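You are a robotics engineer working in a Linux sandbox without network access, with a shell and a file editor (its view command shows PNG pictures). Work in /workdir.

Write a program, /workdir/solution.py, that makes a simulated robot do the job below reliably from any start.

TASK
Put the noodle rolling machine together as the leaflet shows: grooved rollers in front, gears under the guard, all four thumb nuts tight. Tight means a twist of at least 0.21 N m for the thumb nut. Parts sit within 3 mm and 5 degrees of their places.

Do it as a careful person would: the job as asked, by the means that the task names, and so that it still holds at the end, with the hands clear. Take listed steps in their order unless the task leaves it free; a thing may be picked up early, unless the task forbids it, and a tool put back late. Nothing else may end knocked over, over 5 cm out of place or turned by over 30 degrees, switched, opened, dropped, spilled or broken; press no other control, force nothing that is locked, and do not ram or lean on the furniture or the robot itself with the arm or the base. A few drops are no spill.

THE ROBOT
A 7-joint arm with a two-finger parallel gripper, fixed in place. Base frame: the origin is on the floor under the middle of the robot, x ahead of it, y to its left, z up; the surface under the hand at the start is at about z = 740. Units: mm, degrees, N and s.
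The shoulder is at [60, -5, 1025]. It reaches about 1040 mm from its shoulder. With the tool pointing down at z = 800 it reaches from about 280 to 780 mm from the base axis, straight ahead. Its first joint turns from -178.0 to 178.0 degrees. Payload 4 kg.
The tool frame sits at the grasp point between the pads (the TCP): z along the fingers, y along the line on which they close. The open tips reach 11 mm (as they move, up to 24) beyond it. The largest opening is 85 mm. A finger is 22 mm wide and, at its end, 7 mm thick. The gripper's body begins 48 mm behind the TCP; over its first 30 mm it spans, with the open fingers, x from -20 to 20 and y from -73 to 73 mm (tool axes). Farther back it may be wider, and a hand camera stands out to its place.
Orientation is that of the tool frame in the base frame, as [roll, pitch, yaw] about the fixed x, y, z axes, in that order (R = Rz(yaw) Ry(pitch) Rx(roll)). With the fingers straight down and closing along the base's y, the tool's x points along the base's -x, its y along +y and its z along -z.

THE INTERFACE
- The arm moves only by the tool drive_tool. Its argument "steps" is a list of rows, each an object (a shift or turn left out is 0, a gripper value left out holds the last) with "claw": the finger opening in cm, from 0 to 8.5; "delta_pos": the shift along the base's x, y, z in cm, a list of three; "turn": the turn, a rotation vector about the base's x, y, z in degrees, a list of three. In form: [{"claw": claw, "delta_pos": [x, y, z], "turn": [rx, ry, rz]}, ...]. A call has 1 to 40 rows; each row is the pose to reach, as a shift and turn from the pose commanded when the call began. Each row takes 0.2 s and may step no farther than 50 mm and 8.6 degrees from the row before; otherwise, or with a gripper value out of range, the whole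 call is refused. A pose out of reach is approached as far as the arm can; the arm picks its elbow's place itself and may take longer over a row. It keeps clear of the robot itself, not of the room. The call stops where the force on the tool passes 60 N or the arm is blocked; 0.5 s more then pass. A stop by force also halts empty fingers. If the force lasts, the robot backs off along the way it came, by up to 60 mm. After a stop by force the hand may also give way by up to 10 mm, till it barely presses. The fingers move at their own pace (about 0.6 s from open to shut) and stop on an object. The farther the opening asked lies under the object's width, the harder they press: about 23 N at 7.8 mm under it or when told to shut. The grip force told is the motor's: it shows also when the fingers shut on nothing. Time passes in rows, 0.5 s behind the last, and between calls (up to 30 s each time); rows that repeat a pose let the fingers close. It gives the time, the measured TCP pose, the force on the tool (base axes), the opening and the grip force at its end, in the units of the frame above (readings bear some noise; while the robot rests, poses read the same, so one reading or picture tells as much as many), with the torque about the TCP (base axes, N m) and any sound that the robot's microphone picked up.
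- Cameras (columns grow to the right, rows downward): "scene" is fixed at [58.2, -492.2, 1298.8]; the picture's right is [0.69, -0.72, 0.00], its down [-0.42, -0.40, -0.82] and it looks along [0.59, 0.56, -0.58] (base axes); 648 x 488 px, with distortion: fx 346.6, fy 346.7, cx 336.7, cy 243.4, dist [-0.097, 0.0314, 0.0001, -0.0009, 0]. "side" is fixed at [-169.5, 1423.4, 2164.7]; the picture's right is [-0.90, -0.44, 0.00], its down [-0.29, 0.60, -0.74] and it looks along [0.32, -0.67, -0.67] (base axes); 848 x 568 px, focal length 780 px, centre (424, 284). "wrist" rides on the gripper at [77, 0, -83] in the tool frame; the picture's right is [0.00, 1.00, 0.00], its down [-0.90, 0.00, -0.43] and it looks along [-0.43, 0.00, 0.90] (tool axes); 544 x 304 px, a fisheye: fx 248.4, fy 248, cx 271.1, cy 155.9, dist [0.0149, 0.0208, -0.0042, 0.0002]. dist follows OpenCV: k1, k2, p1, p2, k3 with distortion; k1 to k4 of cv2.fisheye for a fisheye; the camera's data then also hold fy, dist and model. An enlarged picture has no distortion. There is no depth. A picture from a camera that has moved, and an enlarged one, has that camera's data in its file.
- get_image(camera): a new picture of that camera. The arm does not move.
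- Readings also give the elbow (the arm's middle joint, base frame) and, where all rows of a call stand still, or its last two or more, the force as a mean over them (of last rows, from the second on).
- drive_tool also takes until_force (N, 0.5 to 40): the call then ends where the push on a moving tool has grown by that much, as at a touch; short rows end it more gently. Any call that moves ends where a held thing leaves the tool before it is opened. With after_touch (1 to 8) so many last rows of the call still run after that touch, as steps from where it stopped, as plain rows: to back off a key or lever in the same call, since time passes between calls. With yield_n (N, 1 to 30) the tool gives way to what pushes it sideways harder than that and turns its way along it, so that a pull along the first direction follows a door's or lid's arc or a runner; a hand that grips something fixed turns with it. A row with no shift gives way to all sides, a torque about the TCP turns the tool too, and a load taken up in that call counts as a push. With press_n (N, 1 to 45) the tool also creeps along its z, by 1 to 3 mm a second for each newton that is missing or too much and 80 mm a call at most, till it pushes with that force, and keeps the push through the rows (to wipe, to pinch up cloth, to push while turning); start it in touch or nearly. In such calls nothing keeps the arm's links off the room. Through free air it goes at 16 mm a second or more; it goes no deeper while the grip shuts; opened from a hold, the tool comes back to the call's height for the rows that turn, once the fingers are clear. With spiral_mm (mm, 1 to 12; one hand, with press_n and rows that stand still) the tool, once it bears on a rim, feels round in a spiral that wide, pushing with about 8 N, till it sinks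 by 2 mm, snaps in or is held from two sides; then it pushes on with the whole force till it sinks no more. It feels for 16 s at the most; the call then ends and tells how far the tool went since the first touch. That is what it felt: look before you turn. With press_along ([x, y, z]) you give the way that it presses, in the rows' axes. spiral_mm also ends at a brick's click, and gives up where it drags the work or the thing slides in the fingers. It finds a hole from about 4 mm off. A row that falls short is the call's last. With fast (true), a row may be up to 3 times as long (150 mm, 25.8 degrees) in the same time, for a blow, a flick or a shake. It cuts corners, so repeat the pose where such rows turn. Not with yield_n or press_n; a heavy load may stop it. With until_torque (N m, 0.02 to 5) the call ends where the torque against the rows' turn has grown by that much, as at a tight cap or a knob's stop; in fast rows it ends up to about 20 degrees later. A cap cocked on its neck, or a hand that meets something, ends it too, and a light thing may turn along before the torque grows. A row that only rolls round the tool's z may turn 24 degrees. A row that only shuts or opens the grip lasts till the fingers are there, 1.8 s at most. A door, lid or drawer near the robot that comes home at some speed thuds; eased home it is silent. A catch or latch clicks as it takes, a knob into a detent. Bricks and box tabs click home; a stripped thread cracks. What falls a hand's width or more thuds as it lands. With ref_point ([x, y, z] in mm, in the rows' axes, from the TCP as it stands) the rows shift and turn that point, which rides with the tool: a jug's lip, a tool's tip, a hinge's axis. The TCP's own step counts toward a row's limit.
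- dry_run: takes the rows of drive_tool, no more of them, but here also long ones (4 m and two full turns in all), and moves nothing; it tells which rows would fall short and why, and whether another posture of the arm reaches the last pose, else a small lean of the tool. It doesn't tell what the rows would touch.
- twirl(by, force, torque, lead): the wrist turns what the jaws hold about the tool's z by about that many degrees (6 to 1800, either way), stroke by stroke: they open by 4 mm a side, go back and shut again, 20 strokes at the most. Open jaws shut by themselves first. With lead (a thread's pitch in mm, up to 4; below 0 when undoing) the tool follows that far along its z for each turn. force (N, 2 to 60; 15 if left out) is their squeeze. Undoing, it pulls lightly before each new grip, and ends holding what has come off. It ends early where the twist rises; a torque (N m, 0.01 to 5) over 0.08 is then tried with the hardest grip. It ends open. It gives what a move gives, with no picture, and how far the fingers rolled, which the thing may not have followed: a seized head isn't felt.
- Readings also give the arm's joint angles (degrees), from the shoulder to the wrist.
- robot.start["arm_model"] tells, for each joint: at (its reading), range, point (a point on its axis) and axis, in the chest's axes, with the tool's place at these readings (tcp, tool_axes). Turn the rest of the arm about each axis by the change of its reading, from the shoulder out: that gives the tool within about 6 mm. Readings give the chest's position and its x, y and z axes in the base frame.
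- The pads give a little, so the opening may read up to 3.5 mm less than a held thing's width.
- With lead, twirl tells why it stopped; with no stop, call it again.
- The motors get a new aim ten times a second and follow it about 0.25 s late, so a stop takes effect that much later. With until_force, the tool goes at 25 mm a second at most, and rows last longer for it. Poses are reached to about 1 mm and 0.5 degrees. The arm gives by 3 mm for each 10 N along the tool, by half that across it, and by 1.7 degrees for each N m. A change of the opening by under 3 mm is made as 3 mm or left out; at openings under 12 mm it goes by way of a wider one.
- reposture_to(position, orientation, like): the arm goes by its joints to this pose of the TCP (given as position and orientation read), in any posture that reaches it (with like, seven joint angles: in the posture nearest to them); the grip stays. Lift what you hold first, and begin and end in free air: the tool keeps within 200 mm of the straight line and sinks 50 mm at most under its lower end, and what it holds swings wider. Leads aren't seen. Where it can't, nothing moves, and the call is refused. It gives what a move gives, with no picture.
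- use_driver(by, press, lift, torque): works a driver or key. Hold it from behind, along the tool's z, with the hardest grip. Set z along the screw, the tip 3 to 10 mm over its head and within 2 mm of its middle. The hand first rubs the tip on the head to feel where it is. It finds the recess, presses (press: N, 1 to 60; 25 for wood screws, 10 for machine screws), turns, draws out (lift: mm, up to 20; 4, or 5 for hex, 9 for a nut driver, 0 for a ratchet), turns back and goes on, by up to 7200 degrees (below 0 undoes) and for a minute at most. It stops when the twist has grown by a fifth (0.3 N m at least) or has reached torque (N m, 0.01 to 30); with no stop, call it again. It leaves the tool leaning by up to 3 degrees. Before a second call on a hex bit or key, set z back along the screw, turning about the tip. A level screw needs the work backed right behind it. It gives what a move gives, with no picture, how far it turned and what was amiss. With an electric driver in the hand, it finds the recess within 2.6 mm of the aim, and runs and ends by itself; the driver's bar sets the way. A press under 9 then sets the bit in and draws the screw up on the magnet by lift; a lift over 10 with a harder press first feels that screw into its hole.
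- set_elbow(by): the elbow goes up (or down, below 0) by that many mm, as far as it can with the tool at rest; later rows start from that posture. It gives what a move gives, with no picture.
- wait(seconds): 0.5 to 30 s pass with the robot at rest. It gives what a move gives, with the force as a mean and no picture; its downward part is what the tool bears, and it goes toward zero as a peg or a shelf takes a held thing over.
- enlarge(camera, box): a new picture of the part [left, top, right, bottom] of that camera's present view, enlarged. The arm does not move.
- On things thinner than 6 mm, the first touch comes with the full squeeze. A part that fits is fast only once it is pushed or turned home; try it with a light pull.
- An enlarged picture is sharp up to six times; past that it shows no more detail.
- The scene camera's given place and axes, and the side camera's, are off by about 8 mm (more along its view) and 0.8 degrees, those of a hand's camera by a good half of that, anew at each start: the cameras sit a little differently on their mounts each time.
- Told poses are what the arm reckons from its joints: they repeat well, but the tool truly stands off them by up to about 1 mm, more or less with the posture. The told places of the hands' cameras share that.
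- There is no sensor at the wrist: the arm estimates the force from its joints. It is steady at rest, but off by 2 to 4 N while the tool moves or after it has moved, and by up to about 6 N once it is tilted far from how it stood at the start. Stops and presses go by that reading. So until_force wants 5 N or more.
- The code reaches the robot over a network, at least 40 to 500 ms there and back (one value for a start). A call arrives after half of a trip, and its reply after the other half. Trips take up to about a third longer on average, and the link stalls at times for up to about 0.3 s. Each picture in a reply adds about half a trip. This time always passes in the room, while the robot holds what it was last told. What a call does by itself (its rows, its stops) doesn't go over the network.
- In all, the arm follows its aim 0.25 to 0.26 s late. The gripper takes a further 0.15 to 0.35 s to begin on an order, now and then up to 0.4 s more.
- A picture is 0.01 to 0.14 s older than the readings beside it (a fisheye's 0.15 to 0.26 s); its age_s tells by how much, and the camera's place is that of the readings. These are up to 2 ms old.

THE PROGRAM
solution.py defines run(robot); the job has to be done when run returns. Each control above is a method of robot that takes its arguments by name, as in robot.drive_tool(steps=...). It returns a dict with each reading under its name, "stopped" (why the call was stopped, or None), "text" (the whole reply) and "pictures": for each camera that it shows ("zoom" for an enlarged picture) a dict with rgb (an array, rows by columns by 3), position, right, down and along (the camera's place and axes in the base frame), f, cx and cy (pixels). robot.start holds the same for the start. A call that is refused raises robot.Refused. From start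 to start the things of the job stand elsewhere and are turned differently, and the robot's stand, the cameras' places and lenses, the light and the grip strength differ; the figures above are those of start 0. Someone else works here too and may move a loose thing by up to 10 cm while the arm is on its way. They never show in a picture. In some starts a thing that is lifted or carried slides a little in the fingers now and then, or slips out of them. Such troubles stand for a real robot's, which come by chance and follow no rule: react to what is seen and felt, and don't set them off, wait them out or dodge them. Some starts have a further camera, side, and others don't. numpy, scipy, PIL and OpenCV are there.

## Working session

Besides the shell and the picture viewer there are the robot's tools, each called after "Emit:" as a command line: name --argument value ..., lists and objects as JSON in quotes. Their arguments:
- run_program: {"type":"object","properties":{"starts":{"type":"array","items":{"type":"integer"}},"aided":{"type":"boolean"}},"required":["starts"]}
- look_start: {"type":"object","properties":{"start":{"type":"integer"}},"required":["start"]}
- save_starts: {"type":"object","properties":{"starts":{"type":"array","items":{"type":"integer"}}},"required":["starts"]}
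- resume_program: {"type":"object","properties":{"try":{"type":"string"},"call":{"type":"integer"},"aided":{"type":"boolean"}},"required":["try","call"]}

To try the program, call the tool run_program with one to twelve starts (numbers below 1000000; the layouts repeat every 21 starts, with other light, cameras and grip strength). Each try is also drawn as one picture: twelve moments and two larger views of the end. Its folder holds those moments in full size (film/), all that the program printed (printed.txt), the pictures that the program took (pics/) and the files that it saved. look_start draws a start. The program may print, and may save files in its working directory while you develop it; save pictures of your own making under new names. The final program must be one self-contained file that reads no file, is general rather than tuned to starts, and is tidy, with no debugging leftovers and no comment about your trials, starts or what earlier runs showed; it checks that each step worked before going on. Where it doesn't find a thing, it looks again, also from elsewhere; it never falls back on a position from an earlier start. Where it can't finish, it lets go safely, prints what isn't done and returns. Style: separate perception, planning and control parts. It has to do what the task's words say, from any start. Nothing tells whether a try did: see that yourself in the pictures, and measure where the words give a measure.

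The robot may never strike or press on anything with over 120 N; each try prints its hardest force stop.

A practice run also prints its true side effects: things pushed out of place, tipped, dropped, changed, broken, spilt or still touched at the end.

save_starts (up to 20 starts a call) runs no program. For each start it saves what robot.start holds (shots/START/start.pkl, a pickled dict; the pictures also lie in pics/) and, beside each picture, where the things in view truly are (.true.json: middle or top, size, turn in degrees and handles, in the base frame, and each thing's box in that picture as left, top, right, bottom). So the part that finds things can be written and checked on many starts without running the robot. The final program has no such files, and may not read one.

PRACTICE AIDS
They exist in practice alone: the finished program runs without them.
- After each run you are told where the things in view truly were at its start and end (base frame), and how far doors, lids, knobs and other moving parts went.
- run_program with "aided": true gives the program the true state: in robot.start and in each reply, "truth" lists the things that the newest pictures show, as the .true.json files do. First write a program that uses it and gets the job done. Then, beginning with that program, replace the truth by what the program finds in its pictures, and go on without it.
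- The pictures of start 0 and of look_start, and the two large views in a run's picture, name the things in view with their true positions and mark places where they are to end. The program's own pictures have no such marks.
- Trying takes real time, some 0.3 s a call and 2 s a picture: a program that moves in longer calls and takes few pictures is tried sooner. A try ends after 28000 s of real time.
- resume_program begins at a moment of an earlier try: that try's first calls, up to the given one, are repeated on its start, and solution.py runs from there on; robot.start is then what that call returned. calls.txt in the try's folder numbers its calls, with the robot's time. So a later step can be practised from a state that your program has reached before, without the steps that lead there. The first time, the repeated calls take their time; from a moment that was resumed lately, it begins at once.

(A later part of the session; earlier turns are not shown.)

```bash
cd /workdir; wc -l src/*.py dev/*.py; cat src/a_geometry.py src/b_shapes.py
```

```text
   262 src/a_geometry.py
   209 src/b_shapes.py
   282 src/c_vision.py
   242 src/d_finding.py
   157 src/e_reach.py
   301 src/f_grasps.py
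   140 src/g_arm.py
   256 src/h_job.py
    92 dev/ba.py
    67 dev/base.py
     7 dev/build.py
    21 dev/chk.py
    22 dev/fit_base.py
    43 dev/fit_parts.py
    46 dev/lib.py
    13 dev/mont.py
    20 dev/rect.py
     7 dev/show.py
    11 dev/t1.py
    23 dev/t2.py
    18 dev/t_base.py
    21 dev/t_det.py
    13 dev/t_knurl.py
    16 dev/t_mount.py
    27 dev/t_nut.py
    24 dev/t_plan.py
     1 dev/x_cfg.py
    38 dev/x_dev.py
    15 dev/x_elbow.py
    15 dev/x_exp.py
    12 dev/x_noise.py
    14 dev/x_run.py
    40 dev/x_survey.py
  2475 total
"""Assembles the noodle rolling machine as its leaflet shows.

The file has five parts: geometry, the shapes of the things, perception, planning and control.
Lengths are in mm, angles in degrees, poses are 4 x 4 matrices in the robot's base frame.
"""
import dataclasses
import functools
import itertools
import math
from dataclasses import dataclass

import cv2
import numpy as np
from scipy.optimize import least_squares
from scipy.spatial.transform import Rotation

# ======================================================================================
# Geometry
# ======================================================================================

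X, Y, Z = np.eye(3)


def unit(v):
    v = np.asarray(v, float)
    return v / np.maximum(np.linalg.norm(v, axis=-1, keepdims=True), 1e-12)


def shift(x=0.0, y=0.0, z=0.0):
    pose = np.eye(4)
    pose[:3, 3] = x, y, z
    return pose


def turn(axis, degrees):
    pose = np.eye(4)
    pose[:3, :3] = Rotation.from_rotvec(np.asarray(axis, float) * degrees, degrees=True).as_matrix()
    return pose


def frame(origin, x, y, z):
    pose = shift(*origin)
    pose[:3, :3] = np.column_stack([x, y, z])
    return pose


def inverse(pose):
    back = np.eye(4)
    back[:3, :3], back[:3, 3] = pose[:3, :3].T, -pose[:3, 3] @ pose[:3, :3]
    return back


def apply(pose, points):
    return np.asarray(points, float) @ pose[:3, :3].T + pose[:3, 3]


def place_of(pose):
    return pose[:3, 3].copy()


def moved(pose, by):
    return shift(*by) @ pose


def twist(six):
    """The pose for a shift (mm) and a rotation vector (degrees)."""
    return shift(*six[:3]) @ turn(six[3:], 1.0)


def untwist(pose):
    return np.r_[pose[:3, 3], Rotation.from_matrix(pose[:3, :3]).as_rotvec(degrees=True)]


def gap(a, b):
    """Distance and angle between two poses."""
    six = untwist(inverse(a) @ b)
    return np.linalg.norm(six[:3]), np.linalg.norm(six[3:])


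def bearing(v):
    return np.degrees(np.arctan2(v[1], v[0]))


def heading(degrees):
    return turn(Z, degrees)[:3, 0]


def wrap(degrees):
    return (degrees + 180.0) % 360.0 - 180.0


def angle_between(a, b):
    return np.degrees(np.arccos(np.clip(unit(a) @ unit(b), -1.0, 1.0)))


def spaced(low, high, step):
    """Middles of equal pieces of a range, each about a step long."""
    count = max(1, int((high - low) / step + 0.63))
    return low + (np.arange(count) + 0.5) * (high - low) / count


def spanning(low, high, step):
    """Values from one end of a range to the other, a step apart at most."""
    return np.linspace(low, high, int(np.ceil(abs(high - low) / step)) + 1)


def edge_rows(points, tangent, first, second, rounding, side=0.0):
    """Edge samples: core point, tangent, both face normals, rounding, and side for a rod's flank."""
    columns = [np.broadcast_to(c, points.shape) for c in (points, tangent, first, second)]
    return np.hstack(columns + [np.tile([rounding, side], (len(points), 1))])


class Box:
    """A block between the given ranges, with rounded edges."""

    def __init__(self, x, y, z, rounding=0.0, colour=None, drawn=True):
        limits = np.sort(np.array([x, y, z], float), axis=1)
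        self.middle, self.half = limits.mean(1), (limits[:, 1] - limits[:, 0]) / 2
        self.rounding, self.colour, self.drawn = rounding, colour, drawn
        normals = np.vstack([np.eye(3), -np.eye(3)])
        self.planes = np.column_stack([normals, normals @ self.middle + np.tile(self.half, 2)])

    def edges(self, step):
        rows, axes, core = [], np.eye(3), self.half - self.rounding
        for k, s, t in itertools.product(range(3), (-1, 1), (-1, 1)):
            i, j = (k + 1) % 3, (k + 2) % 3
            run = spaced(-core[k], core[k], step)[:, None] * axes[k]
            points = self.middle + run + s * core[i] * axes[i] + t * core[j] * axes[j]
            rows.append(edge_rows(points, axes[k], s * axes[i], t * axes[j], self.rounding))
        return np.vstack(rows)

    def skin(self, step):
        rows = []
        for k, s in itertools.product(range(3), (-1, 1)):
            runs = [[s * h] if i == k else spaced(-h, h, step) for i, h in enumerate(self.half)]
            points = self.middle + np.array(list(itertools.product(*runs)))
            rows.append(np.hstack([points, np.tile(s * np.eye(3)[k], (len(points), 1))]))
        return np.vstack(rows)

    def wire(self, step):
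        runs = ([spanning(-h, h, step) if i == k else (-h, h) for i, h in enumerate(self.half)] for k in range(3))
        return self.middle + np.unique([point for run in runs for point in itertools.product(*run)], axis=0)


class Rod:
    """A cylinder along axis 0, 1 or 2 through a point, over a range of that axis."""

    def __init__(self, axis, through, span, radius, rounding=0.0, colour=None, drawn=True):
        self.axis, self.u, self.v = np.roll(np.eye(3), -axis, axis=0)
        self.foot = np.asarray(through, float) * (1 - self.axis)
        self.span, self.radius, self.rounding = sorted(span), radius, rounding
        self.colour, self.drawn = colour, drawn
        normals = np.vstack([self.spokes(12), self.axis, -self.axis])
        reach = np.r_[np.full(12, 0.97 * radius), self.span[1], -self.span[0]]
        self.planes = np.column_stack([normals, normals @ self.foot + reach])

    def spokes(self, count):
        angles = np.arange(count)[:, None] * 2 * np.pi / count
        return np.cos(angles) * self.u + np.sin(angles) * self.v

    def rim(self, level, radius, facing, outward, step):
        spokes = self.spokes(max(12, int(2 * np.pi * self.radius / step / 4 + 0.37) * 4))
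        points = self.foot + level * self.axis + radius * spokes
        return edge_rows(points, np.cross(self.axis, spokes), facing * self.axis, outward * spokes, self.rounding)

    def edges(self, step):
        r, (low, high) = self.rounding, self.span
        core = self.foot + spaced(low + r, high - r, step)[:, None] * self.axis
        flanks = [edge_rows(core, self.axis, 0, 0, self.radius, side) for side in (-1, 1)]
        return np.vstack(flanks + [self.rim(low + r, self.radius - r, -1, 1, step),
                                   self.rim(high - r, self.radius - r, 1, 1, step)])

    def skin(self, step):
        spokes = self.spokes(max(8, int(2 * np.pi * self.radius / step)))
        rows = [np.hstack([self.foot + level * self.axis + self.radius * spokes, spokes])
                for level in spaced(*self.span, step)]
        for (level, facing), radius in itertools.product(zip(self.span, (-1, 1)), spaced(0, self.radius, step)):
            spokes = self.spokes(max(3, int(2 * np.pi * radius / step)))
            points = self.foot + level * self.axis + radius * spokes
            rows.append(np.hstack([points, np.tile(facing * self.axis, (len(points), 1))]))
        return np.vstack(rows)

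    def wire(self, step):
        ring = self.foot + self.radius * self.spokes(max(2, int(np.pi * self.radius / step / 2)) * 4)
        return np.vstack([ring + level * self.axis for level in spanning(*self.span, 1.5 * step)])


def bore(axis, mouth, facing, radius, step=1.5):
    """Edge samples of the mouth of a round hole."""
    return Rod(axis, mouth, (0, 1), radius).rim(mouth[axis], radius, facing, -1, step)


class Shape:
    """A rigid thing made of boxes and rods, with samples of its edges and of its skin."""

    def __init__(self, solids, marks=(), step=3.0, colour=None):
        self.solids = solids
        self.planes = np.stack([s.planes[np.arange(14) % len(s.planes)] for s in solids])
        edges, skin, self.colours = list(marks), [], []
        owners = [-1] * sum(len(rows) for rows in marks)
        for index, solid in enumerate(solids):
            others = np.arange(len(solids)) != index
            rows = solid.skin(2 * step)
            rows = rows[self.distance(rows[:, :3], others) > 0.05]
            skin.append(rows)
            self.colours += [solid.colour or colour] * len(rows)
            if solid.drawn:
                rows = solid.edges(step)
                corner = rows[:, :3] + rows[:, 12:13] * (rows[:, 6:9] + rows[:, 9:12])
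                edges.append(rows[(self.distance(corner, others) > 0.3) | (rows[:, 13] != 0)])
                owners += [index] * len(edges[-1])
        self.owners = np.array(owners)
        self.edges = np.vstack(edges) if edges else np.zeros((0, 14))
        self.skin, self.colours = np.vstack(skin), np.array(self.colours)
        self.wire, self.sketch = (np.vstack([solid.wire(k * step) for solid in solids]) for k in (2, 8))
        self.low, self.high = self.wire.min(0), self.wire.max(0)
        self.middle, self.radius = (self.low + self.high) / 2, np.linalg.norm(self.high - self.low) / 2

    def distance(self, points, which=slice(None)):
        """How far points lie outside the shape (at least); negative inside."""
        planes = self.planes[which]
        return (planes[..., :3] @ points.T - planes[..., 3:]).max(1).min(0, initial=np.inf)

    def nearest(self, points, enough):
        """The least distance of the points, up to what is enough."""
        near = ((points > self.low - enough) & (points < self.high + enough)).all(1)
        return self.distance(points[near]).min(initial=enough)

    def hides(self, eye, points, margin, owners=-1):
        """Which points the shape, grown by a margin, hides from the eye; a point's own solid doesn't count."""
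        normals, reach = self.planes[..., :3], self.planes[..., 3:] + margin
        inside = reach - normals @ points.T
        rate = normals @ (eye - points).T
        cut = inside / np.where(np.abs(rate) < 1e-9, 1e-9, rate)
        enter = np.where(rate <= -1e-9, cut, 0.0).max(1, initial=0.0)
        leave = np.where(rate > -1e-9, cut, 1.0).min(1, initial=1.0)
        return ((enter < leave) & (np.arange(len(self.planes))[:, None] != owners)).any(0)

    def outline(self, eye):
        """Edge points that the eye sees, their tangents, which are silhouettes, and their rows."""
        core, tangent, first, second = (self.edges[:, k:k + 3] for k in (0, 3, 6, 9))
        rounding, side = self.edges[:, 12], self.edges[:, 13]
        sight = eye - core
        sees_first, sees_second = (sight * first).sum(1) > rounding, (sight * second).sum(1) > rounding
        across, outward = unit(np.cross(tangent, sight)), unit(first + second)
        across *= np.where(side != 0, side, np.sign((across * outward).sum(1)))[:, None]
        crease = sees_first & sees_second
        points = core + rounding[:, None] * np.where(crease[:, None], outward, across)
        rows = np.flatnonzero(sees_first | sees_second | (side != 0))
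        rows = rows[~self.hides(eye, points[rows] + 0.3 * unit(sight[rows]), -0.1, self.owners[rows])]
        return points[rows], tangent[rows], ~crease[rows], rows


def clearance(shape, pose, others, enough):
    """The room between a posed shape and the other (shape, pose) pairs, up to what is enough."""
    for other, there in others:
        between = inverse(there) @ pose
        middle = apply(between, shape.middle)
        if np.linalg.norm(middle - np.clip(middle, other.low, other.high)) < shape.radius + enough:
            enough = other.nearest(apply(between, shape.wire), enough)
            enough = shape.nearest(apply(inverse(between), other.wire), enough)
    return enough


# ======================================================================================
# The shapes of the things, and their places in the machine
# ======================================================================================
# The machine's frame lies on the base plate between the studs: x to the back, y to the left.

BENCH_HEIGHT = 740.0
PLATE = 14.0
STUD_X, STUD_Y, STUD_TOP = 66.0, 79.0, 122.5
POST_X, POST_TOP = 78.0, 27.5
SLOT_X, FRAME_TOP, BAR_TOP = 30.0, 94.0, 106.0
LOWER_AXLE, UPPER_AXLE = 33.0, 65.0
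SHAFT_SHOULDER, SHAFT_END = 97.0, 127.0
NUT_TOP, KNURL_RIDGES, THREAD_PITCH = 14.7, 14, 1.25
SIGNS = (-1, 1)


def base_shape():
    solids = [Box((-87.3, 97.4), (-131.6, 107.8), (-PLATE, 0), 1.5),
              Box((POST_X - 6.7, POST_X + 6.7), (-6.7, 6.7), (0, POST_TOP), 1.0, "steel"),
              Box((-60.5, 60.5), (-130, -126.5), (0, 6), drawn=False)]
    for s in SIGNS:
        solids.append(Box((s * 57.2, s * 60.5), (-126.5, -96.7), (0, 6), drawn=False))
        solids += [Rod(2, (s * STUD_X, t * STUD_Y, 0), (0, STUD_TOP), 3.9, 1.0, "steel") for t in SIGNS]
    for screw, ear in ((120, (107.8, 130)), (-144.1, (-154, -131.6))):
        solids += [Box((-71.9, -48.1), ear, (-PLATE, -9.5), 0.5),
                   Rod(2, (-60, screw, 0), (-9.5, -7), 4.3, 0.5, "steel")]
    return Shape(solids, colour="red")


def frame_shape():
    wall = (-9, 9)
    solids = [Box((-15, 15), (-78, 78), (0, 7)), Box(wall, (-78, 78), (7, 27))]
    solids += [Box(wall, tooth, (27, FRAME_TOP)) for tooth in ((-78, -36.8), (-23.2, 23.2), (36.8, 78))]
    return Shape(solids, [bore(2, (0, s * STUD_X, FRAME_TOP), 1, 4.7) for s in SIGNS], colour="pale")


def bar_shape():
    return Shape([Box((-8.9, 8.9), (-78, 78), (0, 12))],
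                 [bore(2, (0, s * STUD_X, 12), 1, 4.9) for s in SIGNS], 2.0, "red")


def block_shape():
    flanges = [Box((s * 9.7, s * 12.4), (-11, 11), (0, 22), 0.9) for s in SIGNS]
    return Shape(flanges + [Box((-9.7, 9.7), (-5.8, 5.8), (0, 21.9), 0.3)], (), 1.2, "brass")


def nut_shape():
    return Shape([Rod(2, (0, 0, 0), (4.8, NUT_TOP), 14.8, 0.9), Rod(2, (0, 0, 0), (0, 4.8), 9, 0.5)],
                 [bore(2, (0, 0, NUT_TOP), 1, 5.0, 0.8), bore(2, (0, 0, 0), -1, 5.0, 0.8)], 1.5, "dark")


def roller_shape(colour, driven=False):
    spans = [((-63, 63), 16, colour), ((-SHAFT_SHOULDER, -63), 6, "steel"), ((63, 95.8), 6, "steel"),
             ((95.8, 105), 16.7, "dark")] + driven * [((-SHAFT_END, -SHAFT_SHOULDER), 4.9, "steel")]
    return Shape([Rod(0, (0, 0, 0), span, radius, 0.5, paint) for span, radius, paint in spans], (), 2.5)


def guard_shape():
    solids = [Box((0.4, 4.3), (-56, 56), (0, 92), 0.8), Box((4.3, 14), (-56, 56), (0, 3.9), 0.8),
              Box((-14.5, 0.4), (-56, 56), (88, 92), 0.8)]
    return Shape(solids + [Box((-14.5, 0.4), (s * 52, s * 56), (0, 88), 0.8) for s in SIGNS], colour="green")


def feed_table_shape():
    solids = [Box((-60, 60), (-26.5, 26.5), (46, 50), 0.8), Box((-30, 30), (-15.5, 15.5), (0, 46), 0.8, "dark")]
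    return Shape(solids + [Box((s * 58, s * 60), (-26.5, 26.5), (50, 62), 0.8) for s in SIGNS], (), 2.5, "grey")


def wheel_shape():
    solids = [Rod(0, (0, 0, 0), (-8, 8), 42, 0.7), Rod(0, (0, 0, 0), (8, 14), 12, 0.7),
              Rod(0, (0, 0, 0), (-10, -8), 12, drawn=False), Rod(0, (0, 0, 26), (-36, -8), 6.9, 2.0, "dark")]
    return Shape(solids, [bore(0, (14, 0, 0), 1, 5.6), bore(0, (8, 0, 0), 1, 34.3, 3.0)], 2.0, "red")


def rack_shape():
    solids = [Box((s * 74, s * 84), (-124, 124), (0, 18)) for s in SIGNS]
    solids += [Box((-74, 74), (s * 114, s * 122), (0, 8)) for s in SIGNS]
    for s, t, y in itertools.product(SIGNS, SIGNS, (-93, -31, 31, 93)):
        solids.append(Box((s * 74, s * 84), (y + t * 7.5, y + t * 12.5), (18, 30), drawn=False))
    return Shape(solids, step=4.0, colour="pale")


def wheel_stand_shape():
    walls = [Box((s * 9.5, s * 13.5), (-28, 28), (4, 20)) for s in SIGNS]
    return Shape([Box((-27, 27), (-35, 35), (0, 4))] + walls, step=2.0, colour="pale")


def leaflet_shape():
    """The board, upright in its own frame, and the room that its prop takes behind it."""
    return Shape([Box((0, 3), (-210, 210), (0, 297), colour="pale"),
                  Box((3, 170), (-208, 208), (20, 295), colour="steel", drawn=False)], step=8.0)


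def tip_reach(opening):
    """How far the finger tips stand beyond the TCP at an opening."""
    return np.sqrt(57.5 ** 2 - (opening / 2 - 5.7) ** 2) - 33.2


@functools.lru_cache(maxsize=None)
def hand_shape(opening):
    """The gripper's fingers and palm in the tool frame."""
    pad, tip = opening / 2, tip_reach(opening)
    solids = [Box((-20, 20), (-42, 42), (-85, -56), drawn=False),
              Rod(2, (0, 0, 0), (-140, -78), 38.5, drawn=False)]
    knuckle = np.array([58 + 0.05 * opening, -63 - 0.28 * opening])
    for s in SIGNS:
        steps = [(11, 0, 7.3, 37.5, 0), (8, 7, 14, 38, 5), (8, 7, 18, 40, 18), (10, 5, 24, 45, 30),
                 (15, 1, 31, 57, 39)]
        solids += [Box((-wide, wide), (s * (pad + inner), s * (pad + outer)), (tip - far, tip - near), drawn=False)
                   for wide, inner, outer, far, near in steps]
        for part in (0.35, 0.7, 1.0):
            y, z = (1 - part) * np.array([pad + 25, tip - 51]) + part * knuckle
            inner = (1 - part) * pad + part * 8
            solids.append(Box((-20, 20), (s * inner, s * (y + 6)), (z - 12, z + 5), drawn=False))
    return Shape(solids, step=4.0)


def wrist_shape():
    """What rides behind the gripper: the wrist, the camera and the other attachments."""
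    boxes = [((62, 104), (-16, 16), (-118, -76)), ((30, 80), (-10, 10), (-135, -100)),
             ((30, 82), (-47, 47), (-190, -140)), ((-60, -35), (-16, 16), (-138, -90))]
    return Shape([Rod(2, (0, 0, 0), (-355, -140), 48, drawn=False)] + [Box(*box, drawn=False) for box in boxes], step=7.0)


@functools.lru_cache(maxsize=None)
def block_of_room(x, y, z):
    return Shape([Box(x, y, z, drawn=False)], step=200.0)


BASE, WRIST = base_shape(), wrist_shape()
BENCH = block_of_room((-1500, 1500), (-1500, 1500), (-100, 0))
ROBOT_STAND = (block_of_room((-200, 130), (-75, 75), (0, 1110)), np.eye(4))
WALL = block_of_room((0, 500), (-1500, 1500), (-100, 1500))


def resting(shape, tilt=np.eye(4), lift=0.0):
    """The pose of a tilted shape that rests on the bench, its middle over the origin."""
    middle = apply(tilt, shape.middle)
    return shift(-middle[0], -middle[1], lift - apply(tilt, shape.wire)[:, 2].min()) @ tilt


@dataclass(eq=False)
class Kind:
    """A sort of thing: how it looks, how it may lie, and how well that fixes its pose.

    The rests are lists of resting poses, from the usual ones to those that are hardest to set right.
    """
    name: str
    count: int
    shape: Shape
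    colour: str
    period: float
    rests: list
    play: tuple = (3, 3, 0.1, 0.05, 0.05, 4)
    telltale: Shape = None

    def rank(self, pose):
        """Which of the lists of rests a pose is nearest to."""
        return int(np.argmin([min(angle_between(pose[2, :3], rest[2, :3]) for rest in rests) for rests in self.rests]))


def kind_of(name, count, shape, colour, period, *falls, **more):
    rests = [[resting(shape, tilt) for tilt in tilts] for tilts in ([np.eye(4)], *falls)]
    return Kind(name, count, shape, colour, period, rests, **more)


def roller_kind(name, count, colour, driven=False):
    shape = roller_shape(colour, driven)
    spigot = Shape([Rod(0, (0, 0, 0), (-SHAFT_END, -SHAFT_SHOULDER - 5), 4.9, 0.5)], step=1.0) if driven else None
    return Kind(name, count, shape, colour, 360, [[resting(shape, lift=7.3)], [resting(shape)]],
                (3, 3, 0.15, 0.01, 0.1, 2), spigot)


def wheel_kind():
    shape = wheel_shape()
    rests = [[resting(shape, turn(X, roll)) for roll in range(0, 360, 30)],
             [resting(shape, turn(Y, 79) @ turn(X, roll)) for roll in range(0, 360, 45)], [resting(shape, turn(Y, -66))]]
    return Kind("hand wheel", 1, shape, "red", 360, rests, (3, 3, 1.2, 12, 2, 6))


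FRAME = kind_of("side frame", 2, frame_shape(), "pale", 180, [turn(Y, 93.7), turn(Y, -93.7)])
BAR = kind_of("clamp bar", 2, bar_shape(), "red", 180, [turn(Y, 90)])
BLOCK = kind_of("bearing block", 4, block_shape(), "brass", 180, [turn(X, 90)], [turn(Y, 90)], play=(2, 2, 0.1, 0.05, 0.05, 6))
NUT = kind_of("thumb nut", 4, nut_shape(), "dark", 360, [turn(X, 90)], [turn(X, 180)], play=(2, 2, 0.1, 0.05, 0.05, 6))
GUARD = kind_of("gear guard", 1, guard_shape(), "green", 360, [turn(Y, 96.3)], [turn(Y, -90)])
FEED_TABLE = kind_of("feed table", 1, feed_table_shape(), "grey", 180, [turn(X, 76.5), turn(X, -76.5)], [turn(X, 180)])
GROOVED, SMOOTH = roller_kind("grooved roller", 2, "brass"), roller_kind("smooth roller", 1, "grey")
DRIVE, WHEEL = roller_kind("drive roller", 1, "grey", True), wheel_kind()
RACK = kind_of("roller rack", 1, rack_shape(), "pale", 180)
STAND = kind_of("wheel stand", 1, wheel_stand_shape(), "pale", 180)
LEAFLET = leaflet_shape()
PARTS = [GUARD, WHEEL, BAR, FRAME, GROOVED, DRIVE, SMOOTH, FEED_TABLE, BLOCK, NUT]


@dataclass(eq=False)
class Thing:
    kind: Kind
    pose: np.ndarray
    fitted: bool = False

    @property
    def body(self):
        return self.kind.shape, self.pose

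    @property
    def middle(self):
        return apply(self.pose, self.kind.shape.middle)
```

```bash
cd /workdir; cat src/f_grasps.py
```

```text
# ======================================================================================
# Planning: grasps, seats and moves
# ======================================================================================

@dataclass(eq=False)
class Grasp:
    """The tool's pose in a part's frame, and the part's width between the pads."""
    tool: np.ndarray
    width: float
    cost: float


def both_ways(*angles):
    return (0,) + tuple(sign * angle for angle in angles for sign in SIGNS)


ALL_ROUND = tuple(range(-165, 181, 15))


def pinches(point, closing, width, depths, tilts=(0,), approach=-Z, asides=(0,), cost=0.0, frames=(np.eye(4),)):
    """Grasps about a point, tilted about the closing line.

    The finger tips reach beyond the point by one of the depths and stand off it by one of the asides; the first is best.
    """
    grasps = []
    for (rank, depth), aside, tilt, sign in itertools.product(enumerate(depths), asides, tilts, SIGNS):
        y, z = sign * closing, turn(closing, tilt)[:3, :3] @ approach
        tool = frame(point + (depth - tip_reach(width)) * z + aside * np.cross(y, z), np.cross(y, z), y, z)
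        grasps += [Grasp(base @ tool, width, cost + 0.25 * rank + abs(aside) / 30) for base in frames]
    return grasps


def wheel_grasps():
    rolls = [turn(X, roll) for roll in ALL_ROUND]
    rim = pinches((0, 0, 36), X, 16, (6, 10), both_ways(20), frames=rolls)
    hub = pinches((14, 0, 0), Y, 24, (5, 2.5), both_ways(15), -X, cost=2.0, frames=rolls[:12:2])
    handle = pinches((-22, 0, 26), Y, 13.8, (8, 3), both_ways(30, 60), X, cost=2.0,
                     frames=[shift(z=26) @ roll @ shift(z=-26) for roll in rolls[:12:2]])
    return rim + hub + handle


def feed_table_grasps():
    ends = [np.eye(4), turn(Z, 180)]
    return (pinches((0, 0, 48), Y, 53, (1.5, 10), ALL_ROUND, cost=0.0)
            + pinches((0, 0, 15), X, 60, (8, 3), ALL_ROUND, cost=2.0)
            + pinches((59, 0, 58), X, 2, (6, 3, 0), both_ways(15, 30, 45), cost=3.0, frames=ends))


ROLLS = [turn(X, roll) for roll in both_ways(12, 24)]
ROLLER_GRASPS = pinches((4, 0, 0), Y, 32, (8,), both_ways(12, 24), asides=(0, -25, 25), frames=ROLLS)
GRASPS = {
    FRAME: pinches((0, 0, 82), X, 18, (16, 6), both_ways(10, 20, 35))
    + pinches((0, 0, 80), Y, 46.4, (-4, -8), ALL_ROUND, cost=3.0),
    BAR: pinches((0, 0, 6), X, 17.8, (3.8, 1), both_ways(15) + (165, 180, 195), asides=(0, -12, 12))
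    + pinches((0, 0, 6), Z, 12, (0,), (0, 180), X, cost=1.0),
    BLOCK: pinches((0, 0, 11), X, 24.8, (-1.5, 4), ALL_ROUND, asides=(0, -4, 4))
    + pinches((0, 0, 11), Y, 22, (4, 1), ALL_ROUND, asides=(0, -4, 4), cost=1.0),
    NUT: pinches((0, 0, 9.5), X, 29, (6.5, 3), ALL_ROUND, asides=(0, -5, 5), frames=[turn(Z, yaw) for yaw in range(0, 180, 15)]),
    GUARD: pinches((-5.1, 0, 90), X, 18.8, (8, 18), both_ways(10, 20, 35, 50))
    + pinches((-7, 54, 60), Y, 4, (5, 1), ALL_ROUND, cost=3.0) + pinches((-7, -54, 60), Y, 4, (5, 1), ALL_ROUND, cost=3.0),
    FEED_TABLE: feed_table_grasps(), WHEEL: wheel_grasps(), GROOVED: ROLLER_GRASPS, SMOOTH: ROLLER_GRASPS, DRIVE: ROLLER_GRASPS}


def twins(shape):
    """The turns about its middle that leave a block or a bar looking the same."""
    return [shift(*shape.middle) @ spin @ shift(*-shape.middle) for spin in (np.eye(4), turn(Z, 180), turn(X, 180), turn(Y, 180))]


@functools.lru_cache(maxsize=None)
def set_down_poses(kind, rank):
    """The poses, each with a cost, from which a part that is let go comes to lie in the rests of a rank."""
    shape, rests = kind.shape, kind.rests[rank]
    if kind is WHEEL:
        return [(abs(rest[2, 2] + 1) * (rank == 0), rest) for rest in rests]
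    if kind in (BLOCK, BAR):
        rests = [rest @ twin for rest in rests for twin in twins(shape)]
    if kind is NUT and rank == 1:
        rests = [rest @ turn(Z, yaw) for rest in rests for yaw in ALL_ROUND]
    tilts = {BAR: [(Y, 48), (Y, -48)], BLOCK: [(axis, 20) for axis in (X, -X, Y, -Y)],
             NUT: [(heading(yaw), 25) for yaw in ALL_ROUND] * (rank == 0)}.get(kind, [])
    return ([(0.0, resting(shape, rest)) for rest in rests]
            + [(1.0, resting(shape, turn(*tilt) @ rest)) for rest in rests for tilt in tilts])


@dataclass(eq=False)
class Seat:
    """A part's place in the machine's frame, and how the part gets there.

    The part may sit there with any of the turns. The hand lets go of it at let_go from that place, after
    a travel along the way from where it enters. The guide is the seat of the part that it goes on.
    """
    name: str
    kind: Kind
    pose: np.ndarray
    travel: float
    turns: list
    way: np.ndarray = dataclasses.field(default_factory=lambda: -Z)
    let_go: np.ndarray = dataclasses.field(default_factory=lambda: np.eye(4))
    guide: "Seat" = None
    part: Thing = None

    def nominal(self, machine, pose):
        """The allowed pose that is nearest to a given one, in the machine's frame."""
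        return min((self.pose @ spin for spin in self.turns), key=lambda place: gap(machine @ place, pose)[1])


def seats_of_leaflet():
    """The places of the parts, in the leaflet's order."""
    def at(x, y, z):
        return shift(x, y, z) @ turn(Z, -90)

    ends, sides, rows = [np.eye(4), turn(Z, 180)], {"left": STUD_Y, "right": -STUD_Y}, {"front": -1, "rear": 1}
    seats = [Seat(f"{side} frame", FRAME, at(0, y, 0), STUD_TOP, ends) for side, y in sides.items()]
    for name, kind, x, z in (("lower front", GROOVED, -SLOT_X, LOWER_AXLE), ("lower rear", SMOOTH, SLOT_X, LOWER_AXLE),
                             ("upper front", GROOVED, -SLOT_X, UPPER_AXLE), ("drive", DRIVE, SLOT_X, UPPER_AXLE)):
        seats.append(Seat(f"{name} roller", kind, at(x, 0, z), FRAME_TOP + 6 - z, ROLLS))
    corners = [(f"{row} {side}", sign, y) for (side, y), (row, sign) in itertools.product(sides.items(), rows.items())]
    drive = seats[-1]
    seats += [Seat(f"{name} block", BLOCK, at(sign * SLOT_X, y, UPPER_AXLE + 6), 23, twins(BLOCK.shape), guide=seats[y < 0])
              for name, sign, y in corners]
    seats += [Seat(f"{side} bar", BAR, at(0, y, FRAME_TOP), STUD_TOP - FRAME_TOP, twins(BAR.shape))
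              for side, y in sides.items()]
    seats += [Seat(f"{name} nut", NUT, at(sign * STUD_X, y, BAR_TOP), STUD_TOP - BAR_TOP - 8,
                   [turn(Z, yaw) for yaw in range(0, 360, 30)], let_go=shift(z=8)) for name, sign, y in corners]
    lip = shift(14, 0, 0)
    return seats + [
        Seat("feed table", FEED_TABLE, at(POST_X, 0, 0), 1, ends, let_go=shift(z=POST_TOP - 1)),
        Seat("gear guard", GUARD, at(0, -111.5, 0), 84, ends[:1], let_go=lip @ turn(Y, 6) @ inverse(lip)),
        Seat("hand wheel", WHEEL, at(SLOT_X, SHAFT_SHOULDER + 14, UPPER_AXLE), 24,
             [turn(X, roll) for roll in range(0, 360, 15)], -Y, shift(-6), drive)]


@dataclass
class Move:
    """Taking a part with a grasp, from fingers opened so wide, and leaving it at a pose: in a seat or on the bench."""
    part: Thing
    grasp: Grasp
    opening: float
    goal: np.ndarray
    seat: Seat = None


def lean_of(tool):
    return math.degrees(math.acos(max(-1.0, min(1.0, -tool[2, 2]))))


def awkwardness(tool, lean_weight):
    """What a tool pose costs; infinite if it is out of reach."""
    strain = Posture(tool).strain() if lean_of(tool) < 78 else 1.0
    return np.inf if strain >= 1.0 else 2.0 * strain ** 2 + lean_weight * lean_of(tool)


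def above_bench(tool, opening, height):
    """Whether the hand keeps off a bench of some height."""
    lowest = [(shape.sketch @ tool[2, :3]).min() + tool[2, 3] - height for shape in (hand_shape(round(opening)), WRIST)]
    return lowest[0] > 1.0 and lowest[1] > 9.0


def hand_room(poses, opening, obstacles):
    """The least room, up to 6 mm, that the fingers keep at these poses; the wrist and the arm need more."""
    room = open_room(poses, WRIST.wire, obstacles, 14.0) - 8.0
    for pose in poses:
        room = clearance(hand_shape(round(min(opening, 85))), pose, obstacles, room) if room > 0 else room
    return room


class Planner:
    """Chooses grasps for one part, given the things that count as obstacles."""

    def __init__(self, scene, part, ignored=()):
        self.scene, self.part, self.ignored = scene, part, ignored
        self.obstacles = scene.obstacles(part, *ignored)
        self.loose = [other.body for other in scene.loose() if other is not part and other not in ignored]

    def taking(self, pose, grasp):
        """The cost of tightness and the finger opening for taking the part where it lies at a pose."""
        tool, best = pose @ grasp.tool, (np.inf, None)
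        poses = [tool @ shift(z=-back) for back in (0, 15, 35, 60)]
        if Posture(poses[-1]).strain() < 1.05:
            for margin in (14, 9, 6, 3.5):
                opening = grasp.width + margin
                if hand_room([tool], opening, [(self.part.kind.shape, pose)]) > 0.8:
                    room = hand_room(poses, opening, self.obstacles)
                    cost = (14 - margin) / 10 + 3 * rise(room, 5, 1) if room > 1.0 else np.inf
                    best = min(best, (cost, opening), key=lambda item: item[0])
                    if room > 5:
                        break
        return best

    def seating(self, goal, grasp, seat):
        """The cost of tightness for leaving the part in its seat."""
        way = self.scene.machine[:3, :3] @ seat.way
        poses = [moved(goal, -back * way) for back in np.linspace(0, seat.travel + 15, 5)]
        tools = [pose @ grasp.tool for pose in poses]
        if Posture(tools[-1]).strain() > 1.0 or min(clearance(self.part.kind.shape, pose, self.loose, 3) for pose in poses) < 3:
            return np.inf
        if hand_room(tools, grasp.width + 8, self.loose) < 3:
            return np.inf
        room = hand_room(tools, grasp.width + 2, self.obstacles) + 3 * (self.part.kind is FEED_TABLE)
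        return rise(room, 4, 0) if room > 0 else np.inf

    def grasps(self, pose):
        """The grasps that the arm reaches on the part at a pose, with their costs, cheapest first."""
        tools = [(pose @ grasp.tool, grasp) for grasp in GRASPS[self.part.kind]]
        rated = [(grasp.cost + awkwardness(tool, 0.05), grasp) for tool, grasp in tools
                 if lean_of(tool) < 78 and above_bench(tool, grasp.width, self.scene.bench[2, 3])]
        return sorted((item for item in rated if item[0] < np.inf), key=lambda item: item[0])

    def to_seat(self, pose, seat):
        """The best move of the part from a pose straight into its seat, and its cost."""
        goals = [self.scene.machine @ seat.pose @ seat.let_go @ spin for spin in seat.turns]
        best = (np.inf, None)
        for cost, grasp in self.grasps(pose):
            if cost >= best[0]:
                break
            ends = [(awkwardness(goal @ grasp.tool, 0.06), goal) for goal in goals]
            ends = sorted((end for end in ends if cost + end[0] < best[0]), key=lambda end: end[0])[:3]
            tightness, opening = self.taking(pose, grasp) if ends else (np.inf, None)
            for more, goal in ends:
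                total = cost + tightness + more
                total += self.seating(goal, grasp, seat) if total < best[0] else np.inf
                if total < best[0]:
                    best = (total, Move(self.part, grasp, opening, goal, seat))
        return best

    def free_places(self):
        """Points on the bench with room for the part, within easy reach, the nearest to it first."""
        scene, shape = self.scene, self.part.kind.shape
        edge = shape.radius * np.array([0.7, -0.7]) + [25, -25]
        spots = grid(scene.bench, *(scene.limits + edge), 30)
        machine_room = (block_of_room((-110, 130), (-160, 190), (-20, 200)), scene.machine)
        room = np.min([other.distance(apply(inverse(there), spots[:, None] + np.outer([5, 20, 70], Z)).reshape(-1, 3))
                       .reshape(-1, 3).min(1) for other, there in self.obstacles + [machine_room]], axis=0)
        reach = np.linalg.norm((spots - SHOULDER)[:, :2], axis=1)
        cost = (np.abs(reach - 520) + 0.15 * np.linalg.norm(spots - self.part.middle, axis=1)
                + 4 * np.maximum(shape.radius + 45 - room, 0))
        places = []
        for spot in spots[np.argsort(cost)][np.sort(cost) < 600]:
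            if all(np.linalg.norm(spot - place) > 70 for place in places):
                places.append(spot)
        return places[:6]

    def turnings(self, rank):
        """The few cheapest ways to take the part and lay it in the rests of a rank: (cost, grasp, opening, rest)."""
        ways, found, checked = [], [], {}
        for cost, grasp in self.grasps(self.part.pose):
            for extra, rest in set_down_poses(self.part.kind, rank):
                tool = rest @ grasp.tool
                if lean_of(tool) < 78 and above_bench(tool, grasp.width + 6, 0.0):
                    ways.append((cost + extra + 0.03 * lean_of(tool), grasp, rest))
        for cost, grasp, rest in sorted(ways, key=lambda way: way[0]):
            if grasp not in checked:
                tightness, opening = checked[grasp] = self.taking(self.part.pose, grasp)
                found += [(cost + tightness, grasp, opening, rest)] * (opening is not None)
            if len(found) >= 8:
                break
        return found

    def to_bench(self, seat):
        """A move of the part to a free place, where it lies as well as can be; best so that it can go into its seat."""
        kind, places = self.part.kind, self.free_places()
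        for rank in range(kind.rank(self.part.pose) + 1):
            turnings, fallback = self.turnings(rank), None
            for place in places:
                moves = [(cost, Move(self.part, grasp, opening, moved(turn(Z, yaw) @ rest, place)))
                         for cost, grasp, opening, rest in turnings for yaw in range(0, 360, 30)]
                moves = [(cost + awkwardness(move.goal @ move.grasp.tool, 0.0), move) for cost, move in moves]
                dead_ends = []
                for cost, move in sorted(moves, key=lambda item: item[0])[:40]:
                    if (cost < np.inf and not any(np.allclose(move.goal, goal) for goal in dead_ends) and len(dead_ends) < 6
                            and clearance(kind.shape, move.goal, self.obstacles, 20) >= 20
                            and hand_room([move.goal @ move.grasp.tool], move.grasp.width + 10, self.obstacles) > 5):
                        if rank or self.to_seat(move.goal, seat)[0] < 6:
                            return move
                        fallback = fallback or move
                        dead_ends.append(move.goal)
            if fallback:
                return fallback
        return None


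def plan_move(scene, seat, seats):
    """The next move toward filling a seat: of a part into it, or of a part or what hinders it to a free place."""
    parts = scene.loose(seat.kind)
    cost, move = min((Planner(scene, part).to_seat(part.pose, seat) for part in parts), key=lambda item: item[0])
    if cost < 6:
        return move
    for part in parts:
        others = [other for other in scene.loose() if other is not part]
        others.sort(key=lambda other: min(np.linalg.norm(other.middle - point)
                                          for point in (part.middle, place_of(scene.machine @ seat.pose))))
        for hindrances in [[other] for other in others[:4]] + [others[:2], others[:3]]:
            if Planner(scene, part, hindrances).to_seat(part.pose, seat)[0] < min(cost - 1, 6):
                for other in hindrances:
                    its_seat = next(later for later in seats if later.kind is other.kind and later.part is None)
                    clearing = Planner(scene, other).to_bench(its_seat)
                    if clearing:
                        return clearing
    return next(filter(None, (Planner(scene, part).to_bench(seat) for part in parts)), move)
```

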